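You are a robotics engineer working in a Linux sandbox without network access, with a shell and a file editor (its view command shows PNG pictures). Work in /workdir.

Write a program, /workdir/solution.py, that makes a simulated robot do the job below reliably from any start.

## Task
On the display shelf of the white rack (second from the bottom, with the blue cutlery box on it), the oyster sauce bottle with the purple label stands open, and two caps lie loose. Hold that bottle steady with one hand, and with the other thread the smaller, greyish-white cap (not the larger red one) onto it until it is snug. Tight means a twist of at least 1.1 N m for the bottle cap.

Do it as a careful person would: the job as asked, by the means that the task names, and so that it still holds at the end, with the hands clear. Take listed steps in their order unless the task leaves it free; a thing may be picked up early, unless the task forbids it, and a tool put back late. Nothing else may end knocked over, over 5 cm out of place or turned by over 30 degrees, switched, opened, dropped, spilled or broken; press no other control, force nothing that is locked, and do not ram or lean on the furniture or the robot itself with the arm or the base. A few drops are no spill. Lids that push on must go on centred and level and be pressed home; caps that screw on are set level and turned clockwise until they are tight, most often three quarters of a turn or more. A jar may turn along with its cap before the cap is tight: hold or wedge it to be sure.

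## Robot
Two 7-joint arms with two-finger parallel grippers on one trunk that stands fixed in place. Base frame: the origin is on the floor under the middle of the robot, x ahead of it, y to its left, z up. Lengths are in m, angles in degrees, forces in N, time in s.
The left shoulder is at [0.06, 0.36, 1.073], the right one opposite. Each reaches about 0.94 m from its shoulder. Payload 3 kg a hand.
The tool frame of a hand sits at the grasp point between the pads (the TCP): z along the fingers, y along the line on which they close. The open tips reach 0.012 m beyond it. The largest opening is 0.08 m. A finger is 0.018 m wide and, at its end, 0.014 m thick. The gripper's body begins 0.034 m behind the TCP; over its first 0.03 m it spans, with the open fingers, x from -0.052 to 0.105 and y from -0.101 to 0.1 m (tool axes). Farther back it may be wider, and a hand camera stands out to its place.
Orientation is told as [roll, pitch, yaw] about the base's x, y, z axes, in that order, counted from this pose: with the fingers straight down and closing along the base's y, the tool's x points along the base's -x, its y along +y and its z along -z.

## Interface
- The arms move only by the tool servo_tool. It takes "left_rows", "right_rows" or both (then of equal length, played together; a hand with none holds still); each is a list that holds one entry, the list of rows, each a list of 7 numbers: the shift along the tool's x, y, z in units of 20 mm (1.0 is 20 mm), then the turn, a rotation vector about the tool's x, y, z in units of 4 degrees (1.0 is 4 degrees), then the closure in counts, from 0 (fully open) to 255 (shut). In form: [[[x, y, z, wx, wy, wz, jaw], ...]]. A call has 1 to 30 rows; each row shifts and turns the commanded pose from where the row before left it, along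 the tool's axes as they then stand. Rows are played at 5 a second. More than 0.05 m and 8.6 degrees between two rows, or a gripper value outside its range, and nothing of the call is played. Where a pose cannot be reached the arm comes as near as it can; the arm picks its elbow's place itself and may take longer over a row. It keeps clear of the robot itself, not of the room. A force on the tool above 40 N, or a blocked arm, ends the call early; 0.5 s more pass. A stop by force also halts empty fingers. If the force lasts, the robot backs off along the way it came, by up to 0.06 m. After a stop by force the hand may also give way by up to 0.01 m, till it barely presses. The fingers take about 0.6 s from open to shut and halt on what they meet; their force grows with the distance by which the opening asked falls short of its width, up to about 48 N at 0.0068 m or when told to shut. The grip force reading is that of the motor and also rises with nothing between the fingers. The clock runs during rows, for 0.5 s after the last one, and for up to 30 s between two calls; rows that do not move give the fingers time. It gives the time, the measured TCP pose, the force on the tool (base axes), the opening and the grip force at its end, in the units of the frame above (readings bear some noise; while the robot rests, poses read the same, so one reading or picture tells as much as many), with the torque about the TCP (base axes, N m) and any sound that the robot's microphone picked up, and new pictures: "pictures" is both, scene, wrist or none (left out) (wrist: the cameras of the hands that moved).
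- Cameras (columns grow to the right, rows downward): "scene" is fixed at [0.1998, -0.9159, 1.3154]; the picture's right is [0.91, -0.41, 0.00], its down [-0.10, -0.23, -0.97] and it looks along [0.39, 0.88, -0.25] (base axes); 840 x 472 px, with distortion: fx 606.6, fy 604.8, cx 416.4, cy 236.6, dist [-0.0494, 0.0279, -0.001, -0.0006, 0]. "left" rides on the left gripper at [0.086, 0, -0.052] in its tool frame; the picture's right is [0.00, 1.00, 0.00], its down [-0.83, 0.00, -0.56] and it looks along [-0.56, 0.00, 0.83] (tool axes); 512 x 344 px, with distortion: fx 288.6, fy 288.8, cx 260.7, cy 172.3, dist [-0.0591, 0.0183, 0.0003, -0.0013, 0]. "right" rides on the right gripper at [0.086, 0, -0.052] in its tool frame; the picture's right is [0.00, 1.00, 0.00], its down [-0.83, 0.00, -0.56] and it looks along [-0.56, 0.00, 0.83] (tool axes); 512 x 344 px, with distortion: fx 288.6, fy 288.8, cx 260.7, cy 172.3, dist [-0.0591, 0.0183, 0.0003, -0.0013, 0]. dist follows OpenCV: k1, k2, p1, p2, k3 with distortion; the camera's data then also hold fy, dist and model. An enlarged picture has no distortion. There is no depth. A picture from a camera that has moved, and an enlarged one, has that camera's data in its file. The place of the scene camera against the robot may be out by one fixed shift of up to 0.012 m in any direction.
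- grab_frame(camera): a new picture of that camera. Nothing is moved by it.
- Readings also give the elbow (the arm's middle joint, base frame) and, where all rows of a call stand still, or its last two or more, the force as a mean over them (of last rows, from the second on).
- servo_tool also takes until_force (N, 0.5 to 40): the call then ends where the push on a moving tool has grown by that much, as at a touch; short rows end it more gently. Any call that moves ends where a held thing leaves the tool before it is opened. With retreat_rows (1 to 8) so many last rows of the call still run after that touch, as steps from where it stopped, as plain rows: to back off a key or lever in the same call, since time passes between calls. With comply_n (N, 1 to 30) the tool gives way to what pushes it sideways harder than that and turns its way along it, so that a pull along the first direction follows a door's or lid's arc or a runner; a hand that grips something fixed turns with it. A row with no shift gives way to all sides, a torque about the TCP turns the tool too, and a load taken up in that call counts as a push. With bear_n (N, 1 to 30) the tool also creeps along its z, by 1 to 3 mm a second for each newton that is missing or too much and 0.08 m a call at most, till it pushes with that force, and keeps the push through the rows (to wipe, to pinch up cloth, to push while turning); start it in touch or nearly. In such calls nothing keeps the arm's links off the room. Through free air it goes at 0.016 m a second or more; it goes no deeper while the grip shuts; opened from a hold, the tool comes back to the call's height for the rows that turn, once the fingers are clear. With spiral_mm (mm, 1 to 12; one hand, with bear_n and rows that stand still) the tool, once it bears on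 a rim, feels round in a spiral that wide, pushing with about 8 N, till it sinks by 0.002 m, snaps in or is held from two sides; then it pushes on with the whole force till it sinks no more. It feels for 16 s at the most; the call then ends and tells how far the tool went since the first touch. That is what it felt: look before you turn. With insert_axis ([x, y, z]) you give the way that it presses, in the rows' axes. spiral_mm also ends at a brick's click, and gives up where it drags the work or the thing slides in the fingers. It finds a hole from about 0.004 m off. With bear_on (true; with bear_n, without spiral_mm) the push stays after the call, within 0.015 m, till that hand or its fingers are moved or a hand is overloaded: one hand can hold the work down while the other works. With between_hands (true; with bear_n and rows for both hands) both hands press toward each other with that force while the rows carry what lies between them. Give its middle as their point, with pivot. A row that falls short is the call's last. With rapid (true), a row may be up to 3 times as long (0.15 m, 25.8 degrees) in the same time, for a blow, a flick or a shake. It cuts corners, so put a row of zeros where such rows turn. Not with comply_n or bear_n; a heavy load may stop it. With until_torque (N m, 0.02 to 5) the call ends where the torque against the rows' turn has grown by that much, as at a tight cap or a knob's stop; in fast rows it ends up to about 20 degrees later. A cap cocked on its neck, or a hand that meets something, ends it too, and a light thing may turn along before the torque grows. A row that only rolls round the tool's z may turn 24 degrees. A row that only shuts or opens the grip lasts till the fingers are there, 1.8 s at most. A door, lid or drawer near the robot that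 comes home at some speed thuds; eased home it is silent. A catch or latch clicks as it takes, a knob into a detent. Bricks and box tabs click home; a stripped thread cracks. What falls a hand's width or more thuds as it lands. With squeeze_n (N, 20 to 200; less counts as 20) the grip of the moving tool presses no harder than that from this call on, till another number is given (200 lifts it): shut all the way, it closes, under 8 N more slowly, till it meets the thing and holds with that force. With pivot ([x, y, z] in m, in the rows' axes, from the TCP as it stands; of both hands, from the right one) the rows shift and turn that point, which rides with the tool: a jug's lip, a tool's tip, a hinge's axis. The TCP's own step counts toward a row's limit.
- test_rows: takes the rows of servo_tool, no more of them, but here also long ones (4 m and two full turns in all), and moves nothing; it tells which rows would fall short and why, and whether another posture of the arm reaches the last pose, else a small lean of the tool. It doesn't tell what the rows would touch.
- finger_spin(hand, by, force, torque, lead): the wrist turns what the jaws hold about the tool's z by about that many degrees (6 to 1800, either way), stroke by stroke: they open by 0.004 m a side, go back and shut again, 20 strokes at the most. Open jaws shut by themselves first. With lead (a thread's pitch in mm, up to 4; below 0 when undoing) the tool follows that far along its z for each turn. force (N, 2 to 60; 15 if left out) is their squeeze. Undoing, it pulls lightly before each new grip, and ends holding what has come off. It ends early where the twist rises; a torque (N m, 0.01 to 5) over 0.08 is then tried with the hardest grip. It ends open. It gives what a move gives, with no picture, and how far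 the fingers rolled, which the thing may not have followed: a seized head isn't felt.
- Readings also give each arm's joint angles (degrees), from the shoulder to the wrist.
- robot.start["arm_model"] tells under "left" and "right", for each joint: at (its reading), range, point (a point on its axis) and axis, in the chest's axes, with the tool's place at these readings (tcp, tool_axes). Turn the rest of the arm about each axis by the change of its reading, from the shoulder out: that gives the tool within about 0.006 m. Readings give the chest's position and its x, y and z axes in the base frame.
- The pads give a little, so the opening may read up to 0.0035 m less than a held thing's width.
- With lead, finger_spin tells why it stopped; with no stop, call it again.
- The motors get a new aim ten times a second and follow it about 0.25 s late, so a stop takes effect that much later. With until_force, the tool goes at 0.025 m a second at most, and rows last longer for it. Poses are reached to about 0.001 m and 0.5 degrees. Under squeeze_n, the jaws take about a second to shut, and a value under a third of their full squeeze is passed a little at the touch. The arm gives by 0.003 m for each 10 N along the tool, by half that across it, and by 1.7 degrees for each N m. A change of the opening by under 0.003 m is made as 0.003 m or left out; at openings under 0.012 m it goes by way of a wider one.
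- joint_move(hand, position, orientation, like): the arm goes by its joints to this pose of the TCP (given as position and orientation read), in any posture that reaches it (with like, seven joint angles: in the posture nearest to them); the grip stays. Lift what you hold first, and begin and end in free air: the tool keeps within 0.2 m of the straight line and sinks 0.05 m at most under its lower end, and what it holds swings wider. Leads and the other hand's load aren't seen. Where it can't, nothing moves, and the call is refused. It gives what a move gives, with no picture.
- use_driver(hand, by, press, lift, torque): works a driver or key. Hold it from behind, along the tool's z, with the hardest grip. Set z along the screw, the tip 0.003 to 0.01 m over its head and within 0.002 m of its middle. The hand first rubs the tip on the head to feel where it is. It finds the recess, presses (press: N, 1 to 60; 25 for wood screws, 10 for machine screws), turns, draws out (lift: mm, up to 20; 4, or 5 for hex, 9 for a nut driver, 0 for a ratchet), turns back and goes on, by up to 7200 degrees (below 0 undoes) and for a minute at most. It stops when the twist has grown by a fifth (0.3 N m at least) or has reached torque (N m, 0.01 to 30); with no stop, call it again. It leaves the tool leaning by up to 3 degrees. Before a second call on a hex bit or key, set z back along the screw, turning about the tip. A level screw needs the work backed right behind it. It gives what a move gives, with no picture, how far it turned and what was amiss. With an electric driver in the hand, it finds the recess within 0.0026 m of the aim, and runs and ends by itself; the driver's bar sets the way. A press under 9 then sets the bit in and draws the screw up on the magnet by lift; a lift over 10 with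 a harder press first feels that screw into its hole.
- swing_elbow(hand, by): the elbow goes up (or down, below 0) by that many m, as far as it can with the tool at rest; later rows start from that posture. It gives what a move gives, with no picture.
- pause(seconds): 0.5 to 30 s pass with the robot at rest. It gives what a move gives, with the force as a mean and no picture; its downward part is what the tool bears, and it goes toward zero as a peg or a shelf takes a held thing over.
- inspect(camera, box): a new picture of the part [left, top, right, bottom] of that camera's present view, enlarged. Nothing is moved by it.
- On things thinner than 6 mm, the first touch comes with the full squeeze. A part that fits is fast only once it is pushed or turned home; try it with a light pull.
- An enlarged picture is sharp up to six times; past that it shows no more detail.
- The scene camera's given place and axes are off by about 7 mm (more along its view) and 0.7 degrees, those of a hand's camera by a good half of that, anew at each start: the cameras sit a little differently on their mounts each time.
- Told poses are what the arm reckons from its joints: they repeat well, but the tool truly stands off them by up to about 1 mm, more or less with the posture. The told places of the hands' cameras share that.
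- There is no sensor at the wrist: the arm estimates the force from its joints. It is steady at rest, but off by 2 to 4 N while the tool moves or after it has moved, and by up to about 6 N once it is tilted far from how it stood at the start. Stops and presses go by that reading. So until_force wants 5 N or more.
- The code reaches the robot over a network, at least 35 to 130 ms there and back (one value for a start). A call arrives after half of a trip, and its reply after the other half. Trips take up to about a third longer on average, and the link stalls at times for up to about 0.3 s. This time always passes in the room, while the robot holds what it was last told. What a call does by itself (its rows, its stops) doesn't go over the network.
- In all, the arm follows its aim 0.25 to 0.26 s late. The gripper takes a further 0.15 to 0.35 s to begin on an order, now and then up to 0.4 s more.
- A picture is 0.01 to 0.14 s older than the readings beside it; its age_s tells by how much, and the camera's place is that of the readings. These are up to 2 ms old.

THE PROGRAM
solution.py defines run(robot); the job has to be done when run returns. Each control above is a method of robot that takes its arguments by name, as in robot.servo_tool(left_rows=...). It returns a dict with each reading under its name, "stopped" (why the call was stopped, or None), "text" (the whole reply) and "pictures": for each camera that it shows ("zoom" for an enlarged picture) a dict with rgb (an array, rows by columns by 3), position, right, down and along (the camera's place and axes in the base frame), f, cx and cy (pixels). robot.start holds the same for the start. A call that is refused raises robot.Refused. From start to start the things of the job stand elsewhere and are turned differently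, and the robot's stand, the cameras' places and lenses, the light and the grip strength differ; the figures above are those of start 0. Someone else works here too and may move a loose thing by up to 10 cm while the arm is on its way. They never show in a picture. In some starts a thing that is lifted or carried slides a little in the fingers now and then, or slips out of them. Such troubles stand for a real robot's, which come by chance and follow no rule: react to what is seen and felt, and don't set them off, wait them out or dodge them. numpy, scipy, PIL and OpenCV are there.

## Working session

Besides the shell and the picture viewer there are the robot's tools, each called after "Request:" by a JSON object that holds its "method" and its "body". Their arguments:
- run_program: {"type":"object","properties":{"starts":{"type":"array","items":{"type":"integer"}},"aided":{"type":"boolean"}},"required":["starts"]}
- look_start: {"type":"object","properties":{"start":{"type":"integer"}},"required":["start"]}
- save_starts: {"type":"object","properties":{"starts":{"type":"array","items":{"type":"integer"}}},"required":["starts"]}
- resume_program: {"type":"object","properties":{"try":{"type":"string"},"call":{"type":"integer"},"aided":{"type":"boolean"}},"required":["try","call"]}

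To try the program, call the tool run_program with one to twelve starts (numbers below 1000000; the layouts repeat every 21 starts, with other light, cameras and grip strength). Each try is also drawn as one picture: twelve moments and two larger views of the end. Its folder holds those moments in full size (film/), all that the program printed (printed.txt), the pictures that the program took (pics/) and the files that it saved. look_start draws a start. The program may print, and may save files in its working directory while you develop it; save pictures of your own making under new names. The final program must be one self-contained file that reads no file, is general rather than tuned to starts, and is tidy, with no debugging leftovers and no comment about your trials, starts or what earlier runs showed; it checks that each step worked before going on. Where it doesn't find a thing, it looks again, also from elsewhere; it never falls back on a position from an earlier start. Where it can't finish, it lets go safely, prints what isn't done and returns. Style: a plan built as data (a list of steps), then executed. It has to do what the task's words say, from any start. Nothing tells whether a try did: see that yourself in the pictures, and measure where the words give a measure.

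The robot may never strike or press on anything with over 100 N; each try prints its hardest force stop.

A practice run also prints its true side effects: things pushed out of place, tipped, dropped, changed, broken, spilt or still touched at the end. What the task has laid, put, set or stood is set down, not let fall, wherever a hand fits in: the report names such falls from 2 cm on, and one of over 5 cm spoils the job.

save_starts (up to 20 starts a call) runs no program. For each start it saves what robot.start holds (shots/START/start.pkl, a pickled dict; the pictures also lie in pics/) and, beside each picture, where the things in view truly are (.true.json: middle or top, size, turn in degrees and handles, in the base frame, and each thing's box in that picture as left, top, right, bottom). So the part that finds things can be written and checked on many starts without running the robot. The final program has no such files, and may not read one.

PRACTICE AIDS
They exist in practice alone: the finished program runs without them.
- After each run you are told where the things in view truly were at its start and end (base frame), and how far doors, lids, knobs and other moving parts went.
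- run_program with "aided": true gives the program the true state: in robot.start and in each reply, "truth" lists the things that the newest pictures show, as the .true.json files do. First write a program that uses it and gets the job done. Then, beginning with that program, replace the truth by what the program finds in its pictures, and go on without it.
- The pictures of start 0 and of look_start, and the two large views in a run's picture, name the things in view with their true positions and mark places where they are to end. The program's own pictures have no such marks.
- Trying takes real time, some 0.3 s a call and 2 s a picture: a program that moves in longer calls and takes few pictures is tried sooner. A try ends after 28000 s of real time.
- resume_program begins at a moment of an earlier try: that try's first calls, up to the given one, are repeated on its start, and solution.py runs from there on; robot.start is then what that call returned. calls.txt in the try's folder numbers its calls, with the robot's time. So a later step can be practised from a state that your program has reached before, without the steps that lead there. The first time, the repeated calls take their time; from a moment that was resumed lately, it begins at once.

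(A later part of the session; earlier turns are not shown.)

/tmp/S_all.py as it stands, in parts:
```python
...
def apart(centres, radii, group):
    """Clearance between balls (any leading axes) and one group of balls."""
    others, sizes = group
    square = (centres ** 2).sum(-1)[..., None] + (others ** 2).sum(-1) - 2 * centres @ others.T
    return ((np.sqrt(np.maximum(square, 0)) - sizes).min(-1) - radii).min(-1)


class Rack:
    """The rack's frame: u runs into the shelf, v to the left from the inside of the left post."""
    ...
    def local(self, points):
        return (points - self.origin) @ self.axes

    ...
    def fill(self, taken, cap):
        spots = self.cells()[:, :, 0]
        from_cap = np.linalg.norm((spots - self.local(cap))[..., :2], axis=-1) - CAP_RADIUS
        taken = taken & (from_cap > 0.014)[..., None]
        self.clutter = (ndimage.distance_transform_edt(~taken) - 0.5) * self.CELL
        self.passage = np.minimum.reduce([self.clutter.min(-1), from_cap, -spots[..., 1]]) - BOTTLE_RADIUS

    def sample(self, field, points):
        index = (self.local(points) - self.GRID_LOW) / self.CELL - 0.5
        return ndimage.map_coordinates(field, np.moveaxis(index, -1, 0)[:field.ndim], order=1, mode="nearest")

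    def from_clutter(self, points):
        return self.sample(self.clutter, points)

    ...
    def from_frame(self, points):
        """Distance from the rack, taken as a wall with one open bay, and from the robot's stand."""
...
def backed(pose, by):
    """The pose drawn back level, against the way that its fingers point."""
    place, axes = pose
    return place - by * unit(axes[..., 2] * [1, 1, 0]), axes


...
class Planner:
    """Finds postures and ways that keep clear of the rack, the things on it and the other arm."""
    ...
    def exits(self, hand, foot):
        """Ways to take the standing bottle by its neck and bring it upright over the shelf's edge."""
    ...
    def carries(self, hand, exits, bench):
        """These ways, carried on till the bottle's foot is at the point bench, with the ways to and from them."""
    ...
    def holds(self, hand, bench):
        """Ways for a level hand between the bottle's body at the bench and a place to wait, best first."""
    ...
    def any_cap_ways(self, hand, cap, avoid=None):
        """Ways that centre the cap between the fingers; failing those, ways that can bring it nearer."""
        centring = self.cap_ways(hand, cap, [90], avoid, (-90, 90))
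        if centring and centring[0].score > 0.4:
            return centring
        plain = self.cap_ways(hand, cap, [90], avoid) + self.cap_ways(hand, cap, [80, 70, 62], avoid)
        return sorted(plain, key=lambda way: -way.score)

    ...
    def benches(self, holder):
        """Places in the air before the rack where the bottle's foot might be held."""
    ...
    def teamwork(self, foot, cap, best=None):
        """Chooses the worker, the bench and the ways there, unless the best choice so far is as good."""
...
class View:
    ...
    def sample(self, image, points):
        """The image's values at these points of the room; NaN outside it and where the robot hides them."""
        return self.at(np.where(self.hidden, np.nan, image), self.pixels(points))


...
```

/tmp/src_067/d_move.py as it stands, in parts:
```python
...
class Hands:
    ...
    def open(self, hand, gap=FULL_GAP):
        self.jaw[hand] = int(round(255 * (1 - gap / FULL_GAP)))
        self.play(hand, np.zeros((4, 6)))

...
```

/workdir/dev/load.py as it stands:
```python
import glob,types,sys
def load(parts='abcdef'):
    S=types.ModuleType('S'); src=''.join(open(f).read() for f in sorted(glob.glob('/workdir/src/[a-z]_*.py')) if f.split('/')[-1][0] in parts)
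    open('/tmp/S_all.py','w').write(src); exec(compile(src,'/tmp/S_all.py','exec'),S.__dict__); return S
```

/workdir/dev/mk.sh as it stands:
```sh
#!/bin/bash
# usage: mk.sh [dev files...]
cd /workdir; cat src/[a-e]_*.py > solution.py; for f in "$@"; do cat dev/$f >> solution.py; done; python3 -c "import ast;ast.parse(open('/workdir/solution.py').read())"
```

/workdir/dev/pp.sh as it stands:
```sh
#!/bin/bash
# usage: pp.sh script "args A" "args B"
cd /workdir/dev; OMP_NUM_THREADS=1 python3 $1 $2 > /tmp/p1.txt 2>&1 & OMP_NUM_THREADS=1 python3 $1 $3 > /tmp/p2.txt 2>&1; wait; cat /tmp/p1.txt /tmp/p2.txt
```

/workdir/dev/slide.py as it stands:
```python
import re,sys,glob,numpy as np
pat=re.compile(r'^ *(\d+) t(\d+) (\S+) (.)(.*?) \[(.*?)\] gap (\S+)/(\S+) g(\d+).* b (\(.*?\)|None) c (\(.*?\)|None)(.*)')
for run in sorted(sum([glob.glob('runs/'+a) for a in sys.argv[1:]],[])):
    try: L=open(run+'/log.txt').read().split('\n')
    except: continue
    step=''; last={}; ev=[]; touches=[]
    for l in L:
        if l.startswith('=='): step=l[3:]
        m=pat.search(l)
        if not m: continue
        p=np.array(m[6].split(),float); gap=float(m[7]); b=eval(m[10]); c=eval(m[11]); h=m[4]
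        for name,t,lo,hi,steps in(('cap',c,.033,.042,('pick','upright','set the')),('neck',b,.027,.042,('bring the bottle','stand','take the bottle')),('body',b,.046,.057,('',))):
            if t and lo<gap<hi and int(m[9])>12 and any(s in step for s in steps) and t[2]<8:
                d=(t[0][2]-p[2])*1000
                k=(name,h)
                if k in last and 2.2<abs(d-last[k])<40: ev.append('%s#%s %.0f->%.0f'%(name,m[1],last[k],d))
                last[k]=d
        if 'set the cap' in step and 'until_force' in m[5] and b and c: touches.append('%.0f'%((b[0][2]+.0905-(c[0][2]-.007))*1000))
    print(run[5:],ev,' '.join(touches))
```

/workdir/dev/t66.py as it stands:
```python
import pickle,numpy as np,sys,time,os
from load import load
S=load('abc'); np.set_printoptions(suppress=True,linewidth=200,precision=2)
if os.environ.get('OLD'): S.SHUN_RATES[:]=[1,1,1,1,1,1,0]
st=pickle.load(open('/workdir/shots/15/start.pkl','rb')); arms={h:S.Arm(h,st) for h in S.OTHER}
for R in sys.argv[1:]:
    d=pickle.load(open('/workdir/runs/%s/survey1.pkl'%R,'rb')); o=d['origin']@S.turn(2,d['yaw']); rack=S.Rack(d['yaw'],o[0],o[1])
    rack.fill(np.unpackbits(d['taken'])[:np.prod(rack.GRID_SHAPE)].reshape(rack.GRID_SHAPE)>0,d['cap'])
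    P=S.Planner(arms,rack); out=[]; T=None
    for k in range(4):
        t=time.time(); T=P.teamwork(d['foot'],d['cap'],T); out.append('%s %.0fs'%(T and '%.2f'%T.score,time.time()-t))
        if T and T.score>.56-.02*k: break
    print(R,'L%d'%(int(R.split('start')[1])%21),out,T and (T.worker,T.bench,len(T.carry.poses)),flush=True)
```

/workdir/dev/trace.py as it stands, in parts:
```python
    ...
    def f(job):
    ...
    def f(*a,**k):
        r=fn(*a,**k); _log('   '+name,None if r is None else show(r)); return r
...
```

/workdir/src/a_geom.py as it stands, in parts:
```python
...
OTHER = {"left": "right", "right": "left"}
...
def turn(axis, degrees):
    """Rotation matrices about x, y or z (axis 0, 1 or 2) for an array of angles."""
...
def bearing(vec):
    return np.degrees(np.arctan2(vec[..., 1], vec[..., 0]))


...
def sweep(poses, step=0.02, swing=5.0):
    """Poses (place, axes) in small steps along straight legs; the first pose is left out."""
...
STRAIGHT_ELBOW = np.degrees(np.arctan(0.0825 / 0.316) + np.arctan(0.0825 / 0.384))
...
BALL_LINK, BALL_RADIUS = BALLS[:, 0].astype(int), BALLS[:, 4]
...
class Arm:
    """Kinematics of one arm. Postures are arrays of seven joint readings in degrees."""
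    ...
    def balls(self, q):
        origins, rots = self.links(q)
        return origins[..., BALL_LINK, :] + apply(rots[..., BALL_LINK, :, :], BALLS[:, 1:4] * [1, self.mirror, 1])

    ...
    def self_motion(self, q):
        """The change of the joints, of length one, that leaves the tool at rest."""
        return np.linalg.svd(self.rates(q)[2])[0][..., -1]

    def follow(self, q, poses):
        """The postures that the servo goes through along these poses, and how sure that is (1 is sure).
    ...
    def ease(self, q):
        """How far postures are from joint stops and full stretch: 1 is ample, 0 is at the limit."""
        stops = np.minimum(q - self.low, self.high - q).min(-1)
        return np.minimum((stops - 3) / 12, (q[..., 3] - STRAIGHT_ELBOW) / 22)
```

```bash
cd /workdir/dev && OLD=1 ./pp.sh t66.py "053_start203 053_start204 053_start207 066_start170" "053_start208 066_start77 066_start229 053_start225"
```

```text
053_start203 L14 ['None 5s', 'None 6s', 'None 8s', 'None 6s'] None
053_start204 L15 ['0.30 21s', '0.40 20s', '0.41 20s', '0.41 19s'] ('left', array([ 0.3 , -0.3 ,  0.92]), 8)
053_start207 L18 ['0.46 14s', '0.46 4s', '0.46 4s', '0.46 4s'] ('right', array([0.35, 0.3 , 0.92]), 11)
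066_start170 L2 ['0.62 8s'] ('right', array([ 0.5 , -0.1 ,  0.84]), 5)
053_start208 L19 ['0.40 6s', '0.40 3s', '0.40 3s', '0.40 3s'] ('right', array([0.4 , 0.1 , 0.84]), 8)
066_start77 L14 ['0.36 7s', '0.36 6s', '0.36 6s', '0.36 6s'] ('right', array([0.3 , 0.3 , 0.92]), 10)
066_start229 L19 ['0.43 5s', '0.43 3s', '0.43 3s', '0.43 3s'] ('right', array([0.4 , 0.1 , 0.84]), 8)
053_start225 L15 ['0.39 24s', '0.39 18s', '0.47 21s', '0.47 18s'] ('left', array([ 0.3 , -0.3 ,  0.92]), 9)
```

```bash
cd /workdir/dev && sed -i "s/^st=pickle/if os.environ.get('G'): S.NECK_GRIP,S.NECK_DEPTH=map(float,os.environ['G'].split())\nst=pickle/" t66.py && for g in ".170 -.003" ".170 .001" ".166 -.003"; do echo "G $g"; G="$g" ./pp.sh t66.py "053_start203 053_start224" "052_start203 066_start77"; done; nproc
```

```text
G .170 -.003
053_start203 L14 ['None 8s', 'None 6s', '0.23 9s', '0.29 9s'] ('right', array([0.3 , 0.3 , 0.92]), 10)
053_start224 L14 ['None 6s', '0.23 9s', '0.26 6s', '0.28 8s'] ('right', array([0.3 , 0.3 , 0.92]), 12)
052_start203 L14 ['None 6s', '0.25 8s', '0.29 7s', '0.29 9s'] ('right', array([0.3 , 0.3 , 0.92]), 11)
066_start77 L14 ['0.40 7s', '0.42 7s', '0.45 8s', '0.45 4s'] ('right', array([0.3 , 0.3 , 0.92]), 10)
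G .170 .001
053_start203 L14 ['None 4s', 'None 8s', '0.26 10s', '0.26 9s'] ('right', array([0.3 , 0.3 , 0.92]), 10)
053_start224 L14 ['None 9s', 'None 8s', 'None 9s', 'None 9s'] None
052_start203 L14 ['0.34 7s', '0.34 6s', '0.34 7s', '0.34 6s'] ('right', array([0.3 , 0.3 , 0.92]), 10)
066_start77 L14 ['0.45 13s', '0.45 6s', '0.45 6s', '0.45 7s'] ('right', array([0.3 , 0.3 , 0.92]), 11)
G .166 -.003
053_start203 L14 ['None 8s', 'None 8s', 'None 9s', 'None 8s'] None
053_start224 L14 ['None 8s', '0.33 8s', '0.33 11s', '0.39 9s'] ('right', array([0.3 , 0.3 , 0.92]), 11)
052_start203 L14 ['None 12s', '0.25 11s', '0.25 8s', '0.25 9s'] ('right', array([0.3 , 0.3 , 0.92]), 11)
066_start77 L14 ['None 8s', '0.33 11s', '0.33 9s', '0.33 8s'] ('right', array([0.3 , 0.3 , 0.92]), 11)
2
```

```bash
cd /workdir/dev && cat > t67.py <<'EOF'
import pickle,numpy as np,sys,time,os
from load import load
S=load('abc'); np.set_printoptions(suppress=True,linewidth=200,precision=2)
if os.environ.get('G'): S.NECK_GRIP,S.NECK_DEPTH=map(float,os.environ['G'].split())
st=pickle.load(open('/workdir/shots/15/start.pkl','rb')); arms={h:S.Arm(h,st) for h in S.OTHER}
def why(P,hand,way):
    arm=arms[hand]; rack=P.rack; q=way.trail; c=arm.balls(q)
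    fr=(rack.from_frame(c+S.TIP_RISE)+S.HAND_SLACK-S.BALL_RADIUS)[:,4:]/S.AMPLE; cl=(rack.from_clutter(c)+S.HAND_SLACK-S.BALL_RADIUS)[:,4:]/S.AMPLE
    tr=S.apart(c[:,15:],S.BALL_RADIUS[15:],P.trunk)/S.AMPLE; e=arm.ease(q); f=lambda a:'%.2f@%s'%(a.min(),tuple(int(x) for x in np.unravel_index(a.argmin(),a.shape)))
    feet=np.array([p for p,_ in S.sweep(way.poses)]); 
    return 'n%d frame %s clutter %s trunk %s ease %s q%s haste %.0f pass %.3f'%(len(q),f(fr),f(cl),f(tr),f(e),q[e.argmin()].round(),np.abs(np.diff(q,axis=0)).max(),rack.sample(rack.passage,feet).min())
for R in sys.argv[1:]:
    d=pickle.load(open('/workdir/runs/%s/survey1.pkl'%R,'rb')); o=d['origin']@S.turn(2,d['yaw']); rack=S.Rack(d['yaw'],o[0],o[1])
    rack.fill(np.unpackbits(d['taken'])[:np.prod(rack.GRID_SHAPE)].reshape(rack.GRID_SHAPE)>0,d['cap'])
    P=S.Planner(arms,rack); print(R,rack.local(d['foot']),rack.local(d['cap']))
    for hand in arms:
        caps=P.any_cap_ways(hand,d['cap']); print(hand,'caps',caps and '%.2f'%caps[0].score)
        for k in range(2):
            t=time.time(); ex=P.exits(hand,d['foot']); print(' exits',len(ex),np.array([w.score for w in ex[:6]]),'%.0fs'%(time.time()-t))
            if not ex: break
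            w=max(ex,key=lambda w:w.score); print('   dip',w.dip,why(P,hand,w),'end',rack.local(w.foot),w.yaw)
            for b in P.benches(S.OTHER[hand])[:8]:
                h=P.holds(S.OTHER[hand],b); c=P.carries(hand,ex,b) if h else []
                print('     bench',b,'hold',h and '%.2f'%h[0].score,'carry',c and '%.2f'%max(x.score for x in c),c and 'entry %.2f'%max(x.entry.score for x in c),c and why(P,hand,max(c,key=lambda x:x.score)))
EOF
python3 t67.py 053_start203
```

```text
053_start203 [ 0.37 -0.55  0.8 ] [ 0.12 -0.29  0.8 ]
left caps 0.82
 exits 0 [] 2s
right caps 0.72
 exits 7 [0.53 0.46 0.43 0.46 0.31 0.26] 2s
   dip 30 n55 frame 0.57@(54, 2) clutter 0.84@(0, 11) trunk 2.03@(54,) ease 0.56@(54,) q[ -90.  -39.  154.  109.   11.  -23. -168.] haste 5 pass 0.017 end [-0.06 -0.09  0.82] 53.96311357721618
     bench [0.3  0.2  0.84] hold 0.35 carry -0.21 entry -0.20 n86 frame 0.33@(85, 2) clutter 0.30@(4, 13) trunk 3.90@(64,) ease 0.44@(24,) q[-21.  81.  74.  78. -13.  16. 111.] haste 5 pass 0.007
     bench [ 0.3  -0.1   0.84] hold 1.14 carry -0.09 entry -0.09 n92 frame 0.34@(24, 2) clutter 0.30@(4, 13) trunk 2.05@(91,) ease 0.42@(91,) q[-88.  81.  89. 166. -19.  40. 100.] haste 5 pass 0.007
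     bench [0.3  0.1  0.84] hold [] carry [] [] []
     bench [0.3  0.   0.84] hold 0.89 carry -0.19 entry -0.19 n88 frame 0.34@(24, 2) clutter 0.30@(4, 13) trunk 3.70@(87,) ease 0.44@(24,) q[-21.  81.  74.  78. -13.  16. 111.] haste 5 pass 0.007
     bench [0.3  0.2  0.92] hold [] carry [] [] []
     bench [ 0.3  -0.1   0.92] hold 0.68 carry [] [] []
     bench [0.3  0.1  0.92] hold [] carry [] [] []
     bench [0.3  0.   0.92] hold 0.68 carry [] [] []
 exits 0 [] 2s
```

```bash
cd /workdir/dev && sed -i "s/for k in range(4)/for k in range(int(os.environ.get('N',4)))/; s/out.append('%s %.0fs'%(T and '%.2f'%T.score,time.time()-t))/out.append('%s'%(T and '%.2f'%T.score))/; s/,out,T and/,' '.join(out),T and/" t66.py && time N=13 ./pp.sh t66.py "053_start203 053_start224 042_start161" "052_start203 052_start224 066_start77"
```

```text
053_start203 L14 None None None 0.26 0.28 0.28 0.34 0.34 0.34 0.34 0.34 0.34 ('right', array([0.3 , 0.3 , 0.92]), 10)
053_start224 L14 None None None None None None None None 0.29 0.29 0.29 0.29 0.29 ('right', array([0.3 , 0.3 , 0.92]), 11)
042_start161 L14 0.23 0.23 0.34 0.34 0.34 0.39 0.39 0.39 0.42 ('right', array([0.3 , 0.3 , 0.92]), 10)
052_start203 L14 0.23 0.23 0.23 0.23 0.28 0.28 0.28 0.28 0.28 0.28 0.28 0.28 0.28 ('right', array([0.3 , 0.3 , 0.92]), 12)
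052_start224 L14 None None None 0.31 0.31 0.31 0.31 0.31 0.31 0.43 ('right', array([0.3 , 0.3 , 0.92]), 10)
066_start77 L14 None 0.45 0.45 0.45 0.45 0.45 0.45 ('right', array([0.3 , 0.3 , 0.92]), 10)
real	5m1.733s
user	9m21.592s
sys	0m1.711s
```

```bash
cd /workdir/dev && cat > t68.py <<'EOF'
import pickle,numpy as np,sys,time,os
from load import load
S=load('abc'); np.set_printoptions(suppress=True,linewidth=200,precision=2)
st=pickle.load(open('/workdir/shots/15/start.pkl','rb')); arms={h:S.Arm(h,st) for h in S.OTHER}
def why(P,hand,q):
    arm=arms[hand]; rack=P.rack; q=q.reshape(-1,7); c=arm.balls(q)
    fr=(rack.from_frame(c+S.TIP_RISE)+S.HAND_SLACK-S.BALL_RADIUS)[:,4:]/S.AMPLE; cl=(rack.from_clutter(c)+S.HAND_SLACK-S.BALL_RADIUS)[:,4:]/S.AMPLE
    tr=S.apart(c[:,15:],S.BALL_RADIUS[15:],P.trunk)/S.AMPLE; e=arm.ease(q); f=lambda a:'%.2f@%s'%(a.min(),tuple(int(x) for x in np.unravel_index(a.argmin(),a.shape)))
    return 'n%d frame %s clutter %s trunk %s ease %s q%s'%(len(q),f(fr),f(cl),f(tr),f(e),q[e.argmin()].round())
def load_rack(R):
    d=pickle.load(open('/workdir/runs/%s/survey1.pkl'%R,'rb')); o=d['origin']@S.turn(2,d['yaw']); rack=S.Rack(d['yaw'],o[0],o[1])
    rack.fill(np.unpackbits(d['taken'])[:np.prod(rack.GRID_SHAPE)].reshape(rack.GRID_SHAPE)>0,d['cap']); return d,rack
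if __name__=='__main__':
  for R in sys.argv[1:]:
    d,rack=load_rack(R); P=S.Planner(arms,rack); T=None
    for k in range(13):
        T=P.teamwork(d['foot'],d['cap'],T)
        if T and k>=3: break
    pickle.dump(T,open('/tmp/T_%s.pkl'%R,'wb'))
    w=T.carry; print(R,'%.2f carry %.2f entry %.2f hold %.2f'%(T.score,w.score,w.entry.score,T.hold.score),'dip',w.dip,T.worker,T.bench)
    print('  ',[(tuple(rack.local(p)[:2].round(2).tolist()),int(S.bearing(r[:,2]))) for p,r in w.poses])
    trip=w.entry.poses[::-1]+w.poses+[S.backed(w.poses[-1],S.STAND_OFF)]
    for name,q,poses in(('out',w.entry.trail[-1],trip),('back',w.away[-1],trip[::-1])):
        for off in(-5,5):
            tr,sure=arms[T.worker].follow(q+off*arms[T.worker].self_motion(q),S.sweep(poses)); print('  ',name,off,'sure %.2f'%sure,why(P,T.worker,tr))
    print('   pass',rack.sample(rack.passage,np.array([p for p,_ in S.sweep(w.poses,.005)])).min()/.025)
EOF
./pp.sh t68.py "053_start203 053_start204" "052_start203 053_start207"
```

```text
053_start203 0.26 carry 0.26 entry 0.39 hold 0.55 dip 30 right [0.3  0.3  0.92]
   [((0.37, -0.55), -13), ((0.37, -0.55), -13), ((0.33, -0.54), -13), ((0.42, -0.48), -15), ((0.4, -0.32), 11), ((0.28, -0.3), 11), ((0.21, -0.31), 14), ((0.21, -0.25), 18), ((0.1, -0.17), 27), ((0.02, -0.18), 36), ((-0.06, -0.08), 54), ((-0.14, -0.11), 80)]
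   out -5 sure 0.75 n107 frame 0.59@(82, 1) clutter 0.93@(42, 13) trunk 0.63@(94,) ease 0.27@(87,) q[  84.   37.  -20.  112.   49.  -27. -198.]
   out 5 sure 0.90 n107 frame 0.47@(14, 2) clutter 0.85@(42, 11) trunk 0.82@(94,) ease 0.36@(89,) q[  86.   37.  -21.  112.   41.  -26. -193.]
   back -5 sure 1.07 n107 frame 0.44@(92, 2) clutter 0.89@(64, 11) trunk 0.72@(12,) ease 0.35@(17,) q[  85.   37.  -20.  111.   41.  -26. -193.]
   back 5 sure 0.81 n107 frame 0.50@(92, 2) clutter 0.93@(64, 13) trunk 0.60@(12,) ease 0.30@(17,) q[  84.   37.  -18.  111.   43.  -26. -196.]
   pass 0.7512700824949686
053_start204 0.34 carry 0.34 entry 0.41 hold 0.96 dip 30 left [ 0.3  -0.3   0.92]
   [((0.34, -0.28), 5), ((0.34, -0.28), 5), ((0.3, -0.29), 5), ((0.17, -0.37), -26), ((0.12, -0.49), -51), ((0.06, -0.46), -64), ((-0.09, -0.5), -89), ((-0.14, -0.52), -80)]
   out -5 sure 0.89 n81 frame 0.46@(31, 0) clutter 1.82@(37, 0) trunk 1.23@(75,) ease 0.38@(80,) q[   5.    8.   54.  140.  -35.  -25. -164.]
   out 5 sure 0.90 n81 frame 0.53@(31, 0) clutter 1.88@(37, 0) trunk 1.23@(75,) ease 0.32@(80,) q[  13.    7.   45.  139.  -39.  -26. -160.]
   back -5 sure 0.89 n81 frame 0.48@(49, 0) clutter 1.84@(43, 0) trunk 1.23@(5,) ease 0.26@(0,) q[  23.    6.   34.  139.  -41.  -27. -157.]
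   back 5 sure 0.91 n81 frame 0.43@(49, 0) clutter 1.80@(43, 0) trunk 1.23@(5,) ease 0.30@(0,) q[  17.    7.   41.  139.  -40.  -26. -159.]
   pass 1.0793095938155721
052_start203 0.23 carry 0.23 entry 0.50 hold 0.55 dip 30 right [0.3  0.3  0.92]
   [((0.37, -0.55), -13), ((0.37, -0.55), -13), ((0.33, -0.54), -13), ((0.4, -0.5), -15), ((0.39, -0.38), -1), ((0.34, -0.3), -1), ((0.21, -0.22), 17), ((0.16, -0.18), 22), ((0.1, -0.18), 29), ((-0.01, -0.08), 58), ((-0.1, -0.1), 82), ((-0.14, -0.11), 80)]
   out -5 sure 0.16 n105 frame 0.59@(76, 0) clutter 0.97@(44, 12) trunk 1.23@(99,) ease 0.21@(6,) q[  27.   41.   42.  115.  -11.  -23. -204.]
   out 5 sure 0.71 n105 frame 0.62@(76, 0) clutter 0.97@(44, 12) trunk 1.23@(99,) ease 0.40@(93,) q[  28.   41.   41.  115.  -13.  -23. -201.]
   back -5 sure 1.09 n105 frame 0.62@(28, 0) clutter 0.94@(60, 11) trunk 1.23@(104,) ease 0.42@(14,) q[  47.   38.   20.  109.    3.  -25. -196.]
   back 5 sure 0.85 n105 frame 0.55@(28, 0) clutter 0.97@(60, 12) trunk 1.23@(104,) ease 0.42@(11,) q[  28.   41.   41.  115.  -13.  -23. -201.]
   pass 0.4301823270784722
053_start207 0.42 carry 0.42 entry 0.45 hold 0.97 dip 30 right [0.3  0.3  0.84]
   [((0.37, -0.55), -16), ((0.37, -0.55), -16), ((0.33, -0.53), -16), ((0.42, -0.5), 0), ((0.37, -0.37), 7), ((0.24, -0.27), 11), ((0.1, -0.18), 33), ((-0.06, -0.22), 80), ((-0.19, -0.16), 100)]
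   out -5 sure 1.55 n102 frame 0.75@(60, 15) clutter 1.17@(43, 12) trunk 1.94@(95,) ease 0.37@(11,) q[  35.   36.   18.  112.  -22.  -26. -178.]
   out 5 sure 0.99 n102 frame 0.75@(60, 15) clutter 1.15@(43, 11) trunk 1.94@(95,) ease 0.32@(11,) q[  38.   36.   14.  111.  -26.  -26. -173.]
   back -5 sure 1.62 n102 frame 0.75@(42, 15) clutter 1.17@(58, 12) trunk 1.94@(101,) ease 0.40@(17,) q[  32.   37.   22.  112.  -17.  -25. -184.]
   back 5 sure 1.51 n102 frame 0.75@(42, 15) clutter 1.16@(58, 11) trunk 1.94@(101,) ease 0.37@(17,) q[  35.   36.   18.  112.  -22.  -26. -178.]
   pass 0.4766249613628327
```

```bash
cd /workdir/dev && python3 - <<'EOF'
A='/workdir/src/a_geom.py'; s=open(A).read()
old="        return np.minimum((stops - 3) / 12, (q[..., 3] - STRAIGHT_ELBOW) / 22)"
assert old in s
s=s.replace(old,"        return np.minimum.reduce([(stops - 2.5) / 7, (stops + 3) / 18, (q[..., 3] - STRAIGHT_ELBOW) / 22])")
open(A,'w').write(s)
EOF
time N=13 ./pp.sh t66.py "053_start203 053_start224 053_start204 053_start207" "052_start203 052_start224 066_start229 053_start225"
```

```text
053_start203 L14 None None 0.45 0.45 0.45 0.45 0.45 ('right', array([0.3 , 0.3 , 0.92]), 11)
053_start224 L14 0.21 0.21 0.21 0.21 0.21 0.21 0.35 0.35 0.35 0.35 0.62 ('right', array([0.3 , 0.3 , 0.92]), 9)
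053_start204 L15 0.53 0.63 ('left', array([ 0.3 , -0.3 ,  0.92]), 8)
053_start207 L18 0.35 0.45 0.53 ('right', array([0.3 , 0.3 , 0.84]), 10)
052_start203 L14 0.51 0.51 0.51 0.51 ('right', array([0.3 , 0.3 , 0.92]), 12)
052_start224 L14 0.42 0.42 0.42 0.42 0.42 0.42 0.42 0.42 0.42 ('right', array([0.3 , 0.3 , 0.92]), 9)
066_start229 L19 0.53 0.53 0.53 ('right', array([0.4 , 0.2 , 0.84]), 9)
053_start225 L15 0.54 0.68 ('left', array([ 0.3 , -0.3 ,  0.92]), 9)
real	4m10.209s
user	7m10.814s
sys	0m3.674s
```

```bash
cd /workdir && dev/mk.sh trace.py && cp -r src /tmp/src_068
```

```text
(no output)
```

Request:
{"method": "run_program", "body": {"starts": [203,204,207,208,149,224], "aided": true}}

```text
start 203: the program ran to its end; ended at 491 s after 289 calls; force stops 0; side effects: none; picture: runs/068_start203/film.png
truly, at the start (base frame, m): oyster sauce bottle middle [0.819, -0.136, 0.89], turned 176.0 degrees; spray bottle box middle [0.55, -0.62, 1.352], turned -87.0 degrees; bamboo salt jar middle [0.533, -0.473, 1.29], turned -77.0 degrees; jar lid middle [0.533, -0.473, 1.336], turned -77.0 degrees; oyster sauce bottle middle [0.533, -0.121, 1.326], turned -89.0 degrees; bamboo salt jar middle [0.644, -0.479, 1.29], turned -83.0 degrees; oyster sauce bottle middle [0.645, -0.004, 1.326], turned -90.0 degrees; rice vinegar bottle middle [0.642, 0.11, 1.357], turned -87.0 degrees; msg seasoning jar middle [0.533, -0.358, 1.307], turned -85.0 degrees; magnetic price tag middle [0.447, 0.152, 0.772], turned -90.0 degrees; display carton flap middle [0.703, -0.565, 1.034], turned to -0.0 degrees (shut 0.0, open 170.0); jar lid middle [0.644, -0.479, 1.336], turned -83.0 degrees; dark soy sauce bottle middle [0.645, 0.229, 1.357],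 turned -92.0 degrees; bottle cap middle [0.533, -0.121, 1.413], turned -89.0 degrees; bottle cap middle [0.57, 0.13, 0.807], turned -90.0 degrees; sugar jar middle [0.538, -0.241, 1.283], turned -88.0 degrees
truly, at the end (base frame, m): oyster sauce bottle middle [0.822, -0.135, 0.89], turned 172.0 degrees; display cutlery box lid middle [0.636, 0.375, 0.868], turned to -0.0 degrees (shut 0.0, open 110.0); magnetic price tag middle [0.447, 0.152, 0.772], turned -90.0 degrees; cutlery box middle [0.636, 0.376, 0.831], turned -86.0 degrees; light soy sauce bottle middle [0.646, 0.353, 1.357], turned -93.0 degrees; dark soy sauce bottle middle [0.645, 0.229, 1.357], turned -92.0 degrees
truly, parts that move: display carton flap turns from 0 (shut) to 170 (open) degrees: -0 at the start, -0 to -0 on the way, -0 at the end; display cutlery box lid turns from 0 (shut) to 110 (open) degrees: -0 at the start, -0 to -0 on the way, -0 at the end
The cap took a twist of 1.38 N m.
The cap is tight and the bottle stands in its place.

start 204: the program ran to its end; ended at 592 s after 377 calls; force stops 0; side effects: none; picture: runs/068_start204/film.png
truly, at the start (base frame, m): oyster sauce bottle middle [0.792, -0.066, 0.89], turned -53.0 degrees; magnetic price tag middle [0.447, -0.254, 1.215], turned -90.0 degrees; magnetic price tag middle [0.447, -0.086, 1.215], turned -90.0 degrees; light soy sauce bottle middle [0.535, 0.146, 1.357], turned -77.0 degrees; oyster sauce bottle middle [0.536, -0.208, 1.326], turned -100.0 degrees; dark soy sauce bottle middle [0.538, 0.034, 1.357], turned -89.0 degrees; oyster sauce bottle middle [0.533, -0.321, 1.326], turned -89.0 degrees; rice vinegar bottle middle [0.534, -0.09, 1.357], turned -77.0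 degrees; magnetic price tag middle [0.447, -0.44, 1.215], turned -90.0 degrees; dark soy sauce bottle middle [0.645, 0.029, 1.357], turned -92.0 degrees; oyster sauce bottle middle [0.645, -0.204, 1.326], turned -90.0 degrees; sugar jar middle [0.538, -0.441, 1.283], turned -88.0 degrees; rice vinegar bottle middle [0.642, -0.09, 1.357], turned -87.0 degrees; jar lid middle [0.538, -0.441, 1.324], turned -88.0 degrees; display cutlery box lid middle [0.636, 0.175, 0.868], turned to -0.0 degrees (shut 0.0, open 110.0); jar lid middle [0.52, -0.35, 0.81], turned -90.0 degrees
truly, at the end (base frame, m): oyster sauce bottle middle [0.791, -0.065, 0.89], turned -65.0 degrees; magnetic price tag middle [0.447, -0.254, 1.215], turned -90.0 degrees; magnetic price tag middle [0.447, -0.44, 1.215], turned -90.0 degrees; magnetic price tag middle [0.447, -0.332, 0.762], turned -90.0 degrees; magnetic price tag middle [0.447, -0.086, 1.215], turned -90.0 degrees; magnetic price tag middle [0.447, -0.558, 1.215], turned -90.0 degrees; jar lid middle [0.6, -0.476, 0.888], turned -92.0 degrees; oyster sauce bottle middle [0.533, -0.321, 1.326], turned -89.0 degrees; jar lid middle [0.608, -0.549, 0.932], turned -104.0 degrees; sugar jar middle [0.6, -0.476, 0.847], turned -92.0 degrees; sugar jar middle [0.538, -0.441, 1.283], turned -88.0 degrees; oyster sauce bottle middle [0.536, -0.208, 1.326], turned -100.0 degrees; msg seasoning jar middle [0.608, -0.549, 0.871], turned -104.0 degrees; jar lid middle [0.538, -0.441, 1.324], turned -88.0 degrees; magnetic price tag middle [0.447, -0.676, 1.215], turned -90.0 degrees; magnetic price tag middle [0.447, 0.032, 1.215], turned -90.0 degrees
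truly, parts that move: display cutlery box lid turns from 0 (shut) to 110 (open) degrees: -0 at the start, -0 to -0 on the way, -0 at the end; display carton flap turns from 0 (shut) to 170 (open) degrees: -0 at the start, -0 to -0 on the way, -0 at the end
The cap took a twist of 1.36 N m.
The cap is tight and the bottle stands in its place.

start 207: the program ran to its end; ended at 486 s after 298 calls; force stops 0; side effects: none; picture: runs/068_start207/film.png
truly, at the start (base frame, m): oyster sauce bottle middle [0.872, -0.081, 0.89], turned -180.0 degrees; jar lid middle [0.658, -0.299, 0.932], turned -104.0 degrees; jar lid middle [0.65, -0.226, 0.888], turned -92.0 degrees; magnetic price tag middle [0.497, 0.202, 0.772], turned -90.0 degrees; bottle cap middle [0.62, 0.18, 0.807], turned -90.0 degrees; jar lid middle [0.57, -0.1, 0.81], turned -90.0 degrees; msg seasoning jar middle [0.658, -0.299, 0.871], turned -104.0 degrees; sugar jar middle [0.65, -0.226, 0.847], turned -92.0 degrees; display cutlery box lid middle [0.686, 0.426, 0.868], turned to -0.0 degrees (shut 0.0, open 110.0); bamboo salt jar middle [0.661, -0.364, 0.854], turned -104.0 degrees; magnetic price tag middle [0.497, -0.082, 0.762], turned -90.0 degrees
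truly, at the end (base frame, m): oyster sauce bottle middle [0.876, -0.081, 0.89], turned 160.0 degrees; magnetic price tag middle [0.497, 0.202, 0.772], turned -90.0 degrees; display cutlery box lid middle [0.686, 0.426, 0.868], turned to -0.0 degrees (shut 0.0, open 110.0); cutlery box middle [0.686, 0.426, 0.831], turned -85.0 degrees
truly, parts that move: display cutlery box lid turns from 0 (shut) to 110 (open) degrees: -0 at the start, -0 to -0 on the way, -0 at the end; display carton flap turns from 0 (shut) to 170 (open) degrees: -0 at the start, -0 to -0 on the way, -0 at the end
The cap took a twist of 1.25 N m.
The cap is tight and the bottle stands in its place.

start 208: the program ran to its end; ended at 435 s after 280 calls; force stops 0; side effects: none; picture: runs/068_start208/film.png
truly, at the start (base frame, m): oyster sauce bottle middle [0.934, -0.132, 0.89], turned 59.0 degrees; magnetic price tag middle [0.547, 0.15, 1.215], turned -90.0 degrees; magnetic price tag middle [0.547, 0.032, 1.215], turned -90.0 degrees; magnetic price tag middle [0.547, -0.44, 1.215], turned -90.0 degrees; light soy sauce bottle middle [0.635, 0.146, 1.357], turned -77.0 degrees; dark soy sauce bottle middle [0.638, 0.035, 1.357], turned -89.0 degrees; oyster sauce bottle middle [0.633, -0.321, 1.326], turned -89.0 degrees; oyster sauce bottle middle [0.636, -0.208, 1.326], turned -100.0 degrees; sugar jar middle [0.639, -0.441, 1.283], turned -88.0 degrees; magnetic price tag middle [0.547, -0.558, 1.215], turned -90.0 degrees; jar lid middle [0.639, -0.441, 1.324], turned -88.0 degrees; sugar jar middle [0.748, -0.438, 1.283], turned -90.0 degrees; oyster sauce bottle middle [0.745, -0.204, 1.326], turned -90.0 degrees; jar lid middle [0.748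, -0.438, 1.324], turned -90.0 degrees; jar lid middle [0.62, -0.35, 0.81], turned -90.0 degrees; display cutlery box lid middle [0.736, 0.176, 0.868], turned to -0.0 degrees (shut 0.0, open 110.0)
truly, at the end (base frame, m): oyster sauce bottle middle [0.934, -0.134, 0.89], turned 53.0 degrees; magnetic price tag middle [0.547, -0.048, 0.772], turned -90.0 degrees; magnetic price tag middle [0.547, 0.032, 1.215], turned -90.0 degrees; magnetic price tag middle [0.547, 0.15, 1.215], turned -90.0 degrees; display cutlery box lid middle [0.736, 0.176, 0.868], turned to -0.0 degrees (shut 0.0, open 110.0); cutlery box middle [0.736, 0.176, 0.831], turned -85.0 degrees
truly, parts that move: display cutlery box lid turns from 0 (shut) to 110 (open) degrees: -0 at the start, -0 to -0 on the way, -0 at the end; display carton flap turns from 0 (shut) to 170 (open) degrees: -0 at the start, -0 to -0 on the way, -0 at the end
The cap took a twist of 1.55 N m.
The cap is tight and the bottle stands in its place.

start 149: the program ran to its end; ended at 409 s after 292 calls; force stops 0; side effects: none; picture: runs/068_start149/film.png
truly, at the start (base frame, m): oyster sauce bottle middle [0.456, -0.51, 0.89], turned -31.0 degrees; magnetic price tag middle [0.384, -0.531, 1.215], turned -135.0 degrees; magnetic price tag middle [0.503, -0.412, 1.215], turned -135.0 degrees; oyster sauce bottle middle [0.48, -0.561, 1.326], turned -145.0 degrees; magnetic price tag middle [0.253, -0.663, 1.215], turned -135.0 degrees; oyster sauce bottle middle [0.398, -0.639, 1.326], turned -134.0 degrees; magnetic price tag middle [0.586, -0.329, 1.215], turned -135.0 degrees; rice vinegar bottle middle [0.562, -0.476, 1.357], turned -122.0 degrees; bottle cap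 middle [0.48, -0.561, 1.413], turned -145.0 degrees; bottle cap middle [0.398, -0.639, 1.413], turned -134.0 degrees; sugar jar middle [0.316, -0.728, 1.283], turned -133.0 degrees; jar lid middle [0.316, -0.728, 1.324], turned -133.0 degrees; dark soy sauce bottle middle [0.652, -0.391, 1.357], turned -134.0 degrees; bottle cap middle [0.562, -0.476, 1.47], turned -122.0 degrees; magnetic price tag middle [0.67, -0.245, 1.215], turned -135.0 degrees; rice vinegar bottle middle [0.639, -0.553, 1.357], turned -132.0 degrees
truly, at the end (base frame, m): oyster sauce bottle middle [0.457, -0.506, 0.89], turned -39.0 degrees; bottle cap middle [0.457, -0.506, 0.977], turned -112.0 degrees; magnetic price tag middle [0.384, -0.531, 1.215], turned -135.0 degrees; magnetic price tag middle [0.329, -0.586, 0.762], turned -135.0 degrees; jar lid middle [0.368, -0.65, 0.81], turned -135.0 degrees; magnetic price tag middle [0.53, -0.385, 0.772], turned -135.0 degrees; magnetic price tag middle [0.503, -0.412, 1.215], turned -135.0 degrees; magnetic price tag middle [0.253, -0.663, 1.215], turned -135.0 degrees; magnetic price tag middle [0.586, -0.329, 1.215], turned -135.0 degrees; light soy sauce bottle middle [0.53, -0.719, 0.831], turned 105.0 degrees; oyster sauce bottle middle [0.48, -0.561, 1.326], turned -145.0 degrees; jar lid middle [0.335, -0.796, 0.888], turned -137.0 degrees; oyster sauce bottle middle [0.398, -0.639, 1.326], turned -134.0 degrees; sugar jar middle [0.335, -0.796, 0.847], turned -137.0 degrees; rice vinegar bottle middle [0.562, -0.476, 1.357], turned -122.0 degrees; bottle cap middle [0.639, -0.689, 0.831], turned 105.0 degrees
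truly, parts that move: display cutlery box lid turns from 0 (shut) to 110 (open) degrees: -0 at the start, -0 to -0 on the way, -0 at the end; display carton flap turns from 0 (shut) to 170 (open) degrees: -0 at the start, -0 to -0 on the way, -0 at the end
The cap took a twist of 1.29 N m.
The cap is tight and the bottle stands in its place.

start 224: the program ran to its end; ended at 470 s after 291 calls; force stops 0; side effects: none; picture: runs/068_start224/film.png
truly, at the start (base frame, m): oyster sauce bottle middle [0.819, -0.136, 0.89], turned 176.0 degrees; jar lid middle [0.6, -0.276, 0.888], turned -92.0 degrees; jar lid middle [0.608, -0.349, 0.932], turned -104.0 degrees; jar lid middle [0.52, -0.15, 0.81], turned -90.0 degrees; magnetic price tag middle [0.447, -0.132, 0.762], turned -90.0 degrees; sugar jar middle [0.6, -0.276, 0.847], turned -92.0 degrees; msg seasoning jar middle [0.608, -0.349, 0.871], turned -104.0 degrees; light soy sauce bottle middle [0.683, -0.084, 0.831], turned 150.0 degrees; bamboo salt jar middle [0.611, -0.415, 0.854], turned -104.0 degrees; magnetic price tag middle [0.447, 0.152, 0.772], turned -90.0 degrees; bottle cap middle [0.57, 0.13, 0.807], turned -90.0 degrees
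truly, at the end (base frame, m): oyster sauce bottle middle [0.812, -0.137, 0.89], turned 169.0 degrees; display cutlery box lid middle [0.636, 0.375, 0.868], turned to -0.0 degrees (shut 0.0, open 110.0); magnetic price tag middle [0.447, 0.152, 0.772], turned -90.0 degrees; cutlery box middle [0.636, 0.376, 0.831], turned -86.0 degrees
truly, parts that move: display cutlery box lid turns from 0 (shut) to 110 (open) degrees: -0 at the start, -0 to -0 on the way, -0 at the end; display carton flap turns from 0 (shut) to 170 (open) degrees: -0 at the start, -0 to -0 on the way, -0 at the end
The cap took a twist of 1.45 N m.
The cap is tight and the bottle stands in its place.
```

```bash
cd /workdir/dev; python3 t55.py '068' | cut -c1-200; cd ..; for r in runs/068*; do echo $r $(grep '   team' $r/log.txt) minsc $(grep -o ' sc [-0-9.]*' $r/log.txt | awk '{print $2}' | sort -g | head -4 | tr '\n' ' '); grep -c "swing" $r/log.txt; done; python3 dev/slide.py '068*' | cut -c1-200; cd dev; python3 t49.py '06[678]*' | cut -c1-200; cat t49.py | head -30
```

```text
068_start149 joint (46, 28, 'r', 4, array([-0.57, -0.62,  1.11])) servo (21, 85, 'r', 39, array([ 0.18, -0.28,  0.83]))
068_start203 joint (22, 11, 'l', 37, array([-0.05,  0.18,  0.98])) servo (11, 255, 'r', 6, array([-0.42, -0.48,  1.24]))
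068_start204 joint (22, 44, 'l', 42, array([-0.03,  0.46,  1.05])) servo (20, 149, 'l', 40, array([ 0.16, -0.32,  0.83]))
068_start207 joint (26, 11, 'l', 42, array([-0.04,  0.14,  1.11])) servo (20, 131, 'r', 39, array([ 0.17, -0.27,  0.83]))
068_start208 joint (23, 61, 'l', 37, array([-0.05, -0.  ,  0.98])) servo (17, 91, 'r', 11, array([-0.01, -0.62,  1.11]))
068_start224 joint (18, 47, 'r', 17, array([-0.03, -0.68,  1.12])) servo (14, 155, 'r', 24, array([-0.04, -0.12,  1.18]))
runs/068_start149 team right 0.67 [0.55 0. 0.84] carry 0.67 dip 40 legs 5 entry 0.90 hold 1.15 minsc 0.62 0.64 0.66 0.68
0
runs/068_start203 team right 0.43 [0.3 0.3 0.92] carry 0.43 dip 30 legs 10 entry 0.43 hold 0.66 minsc 0.27 0.28 0.30 0.35
1
runs/068_start204 team left 0.65 [ 0.3 -0.3 0.92] carry 0.65 dip 30 legs 8 entry 0.67 hold 1.01 minsc 0.39 0.54 0.54 0.57
2
runs/068_start207 team right 0.51 [0.35 0.3 0.84] carry 0.51 dip 30 legs 10 entry 0.71 hold 1.10 minsc 0.57 0.57 0.57 0.58
0
runs/068_start208 team right 0.50 [0.35 0. 0.84] carry 0.50 dip 30 legs 8 entry 0.85 hold 1.12 minsc 0.42 0.46 0.46 0.50
1
runs/068_start224 team right 0.41 [0.3 0.3 0.92] carry 0.41 dip 30 legs 9 entry 0.42 hold 0.66 minsc 0.38 0.44 0.45 0.47
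2
068_start149 ['neck#270 -75->-85'] -0 0 -0 8
068_start203 ['neck#245 -75->-79'] 9 0 -1 9
068_start204 ['neck#93 -75->-91', 'neck#102 -91->-74', 'neck#103 -74->-85', 'neck#112 -86->-74', 'neck#123 -74->-88', 'neck#124 -88->-91', 'neck#343 -91->-79'] 0 -1 -1 0 -1 8
068_start207 ['neck#259 -76->-84'] 9 0 -0 -0 -1 10
068_start208 ['neck#247 -75->-83'] 0 0 -1 0 8
068_start224 ['neck#246 -75->-83'] 9 -1 0 0 -1 -1 -1 -1 9
n 15 slope N m/deg [0.011 0.019 0.028 0.034 0.039]
g37 by angle 1.23 peak 1.34 slope 0.026 n4 066_start147
g38 by angle 1.07 peak 1.46 slope 0.035 n5 067_start230
g40 by angle 1.22 peak 1.44 slope 0.038 n8 068_start224
g42 by angle 1.10 peak 1.29 slope 0.024 n8 068_start149
g42 by angle 1.18 peak 1.42 slope 0.012 n4 067_start233
g42 by angle 1.27 peak 1.55 slope 0.030 n7 068_start208
g43 by angle 1.07 peak 1.34 slope 0.019 n7 066_start229
g43 by angle 1.29 peak 1.28 slope 0.019 n5 066_start233
g44 by angle 1.29 peak 1.24 slope 0.030 n8 068_start207
g46 by angle 1.17 peak 1.29 slope 0.033 n8 066_start77
g46 by angle 1.22 peak 1.38 slope 0.040 n8 068_start203
g46 by angle 1.26 peak 1.36 slope 0.072 n5 068_start204
g47 by angle 1.07 peak 1.41 slope -0.014 n4 066_start153
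g50 by angle 1.08 peak 1.27 slope 0.010 n8 066_start133
g51 by angle 1.12 peak 1.36 slope 0.028 n4 066_start170
gain by stroke (deg)
g37 [12, 12, 12]; g38 [14, 16]; g40 [20]; g42 [12, 12, 12]; g42 [17, 17, 17, 17, 17]; g42 [14, 14]; g43 [17, 17, 17, 17, 17, 17]; g43 [12, 12, 12]; g44 [19, 19]; g46 [20, 20]; g46 [20, 20]; g46 [10, 1
import glob,re,numpy as np,os
rows=[]
for R in sorted(glob.glob('/workdir/runs/'+__import__('sys').argv[1]+'_start*/')):
    if not os.path.exists(R+'log.txt'): continue
    T=open(R+'log.txt').read()
    if '== tighten' not in T or '== let go' not in T: continue
    L=T.split('== tighten')[-1].split('== let go')[0].split('\n')
    pts=[];last=None;rel=None;stroke=0;idle=None;g=0;free=[]
    for l in L:
        m=re.search(r'g(\d+) .*b \(\[.*?\], (-?[\d.]+), \d+\) c \(\[.*?\], (-?[\d.]+),',l)
        if m:
            rel=float(m[2])-float(m[3]); gg=int(m[1]); g=max(g,gg)
            if 'squeeze_n' in l: stroke+=1; idle=last
        elif l.startswith('   twist'):
            last=float(l.split()[1])
            if rel is not None and idle is not None and gg>20: pts.append((stroke,rel,last-idle))
        elif 'servo' in l: rel=None
    if len(pts)<5: continue
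    P=np.array(pts); P[:,1]=(P[:,1]-P[0,1]+180)%360-180
    # rising part: points at which the cap is at its farthest so far and still moving
    far=np.maximum.accumulate(P[:,1]); mv=np.r_[True,np.diff(far)>=2]&(P[:,0]==1)
    if mv.sum()<3: continue
    rows.append((R.split('/')[-2],g,P,mv))
A=[np.polyfit(P[mv,1],P[mv,2],1)[0] for _,_,P,mv in rows]
print('n',len(rows),'slope N m/deg',np.percentile(A,[10,25,50,75,90]).round(3))
k=np.median(A)
out=[]
for n,g,P,mv in rows:
    off=np.mean(P[mv,2]-k*P[mv,1]); out.append((g,off+k*np.sort(P[:,1])[-2:].mean(),P[:,2].max(),np.polyfit(P[mv,1],P[mv,2],1)[0],mv.sum(),n))
for o in sorted(out): print('g%d by angle %.2f peak %.2f slope %.3f n%d %s'%o)
```

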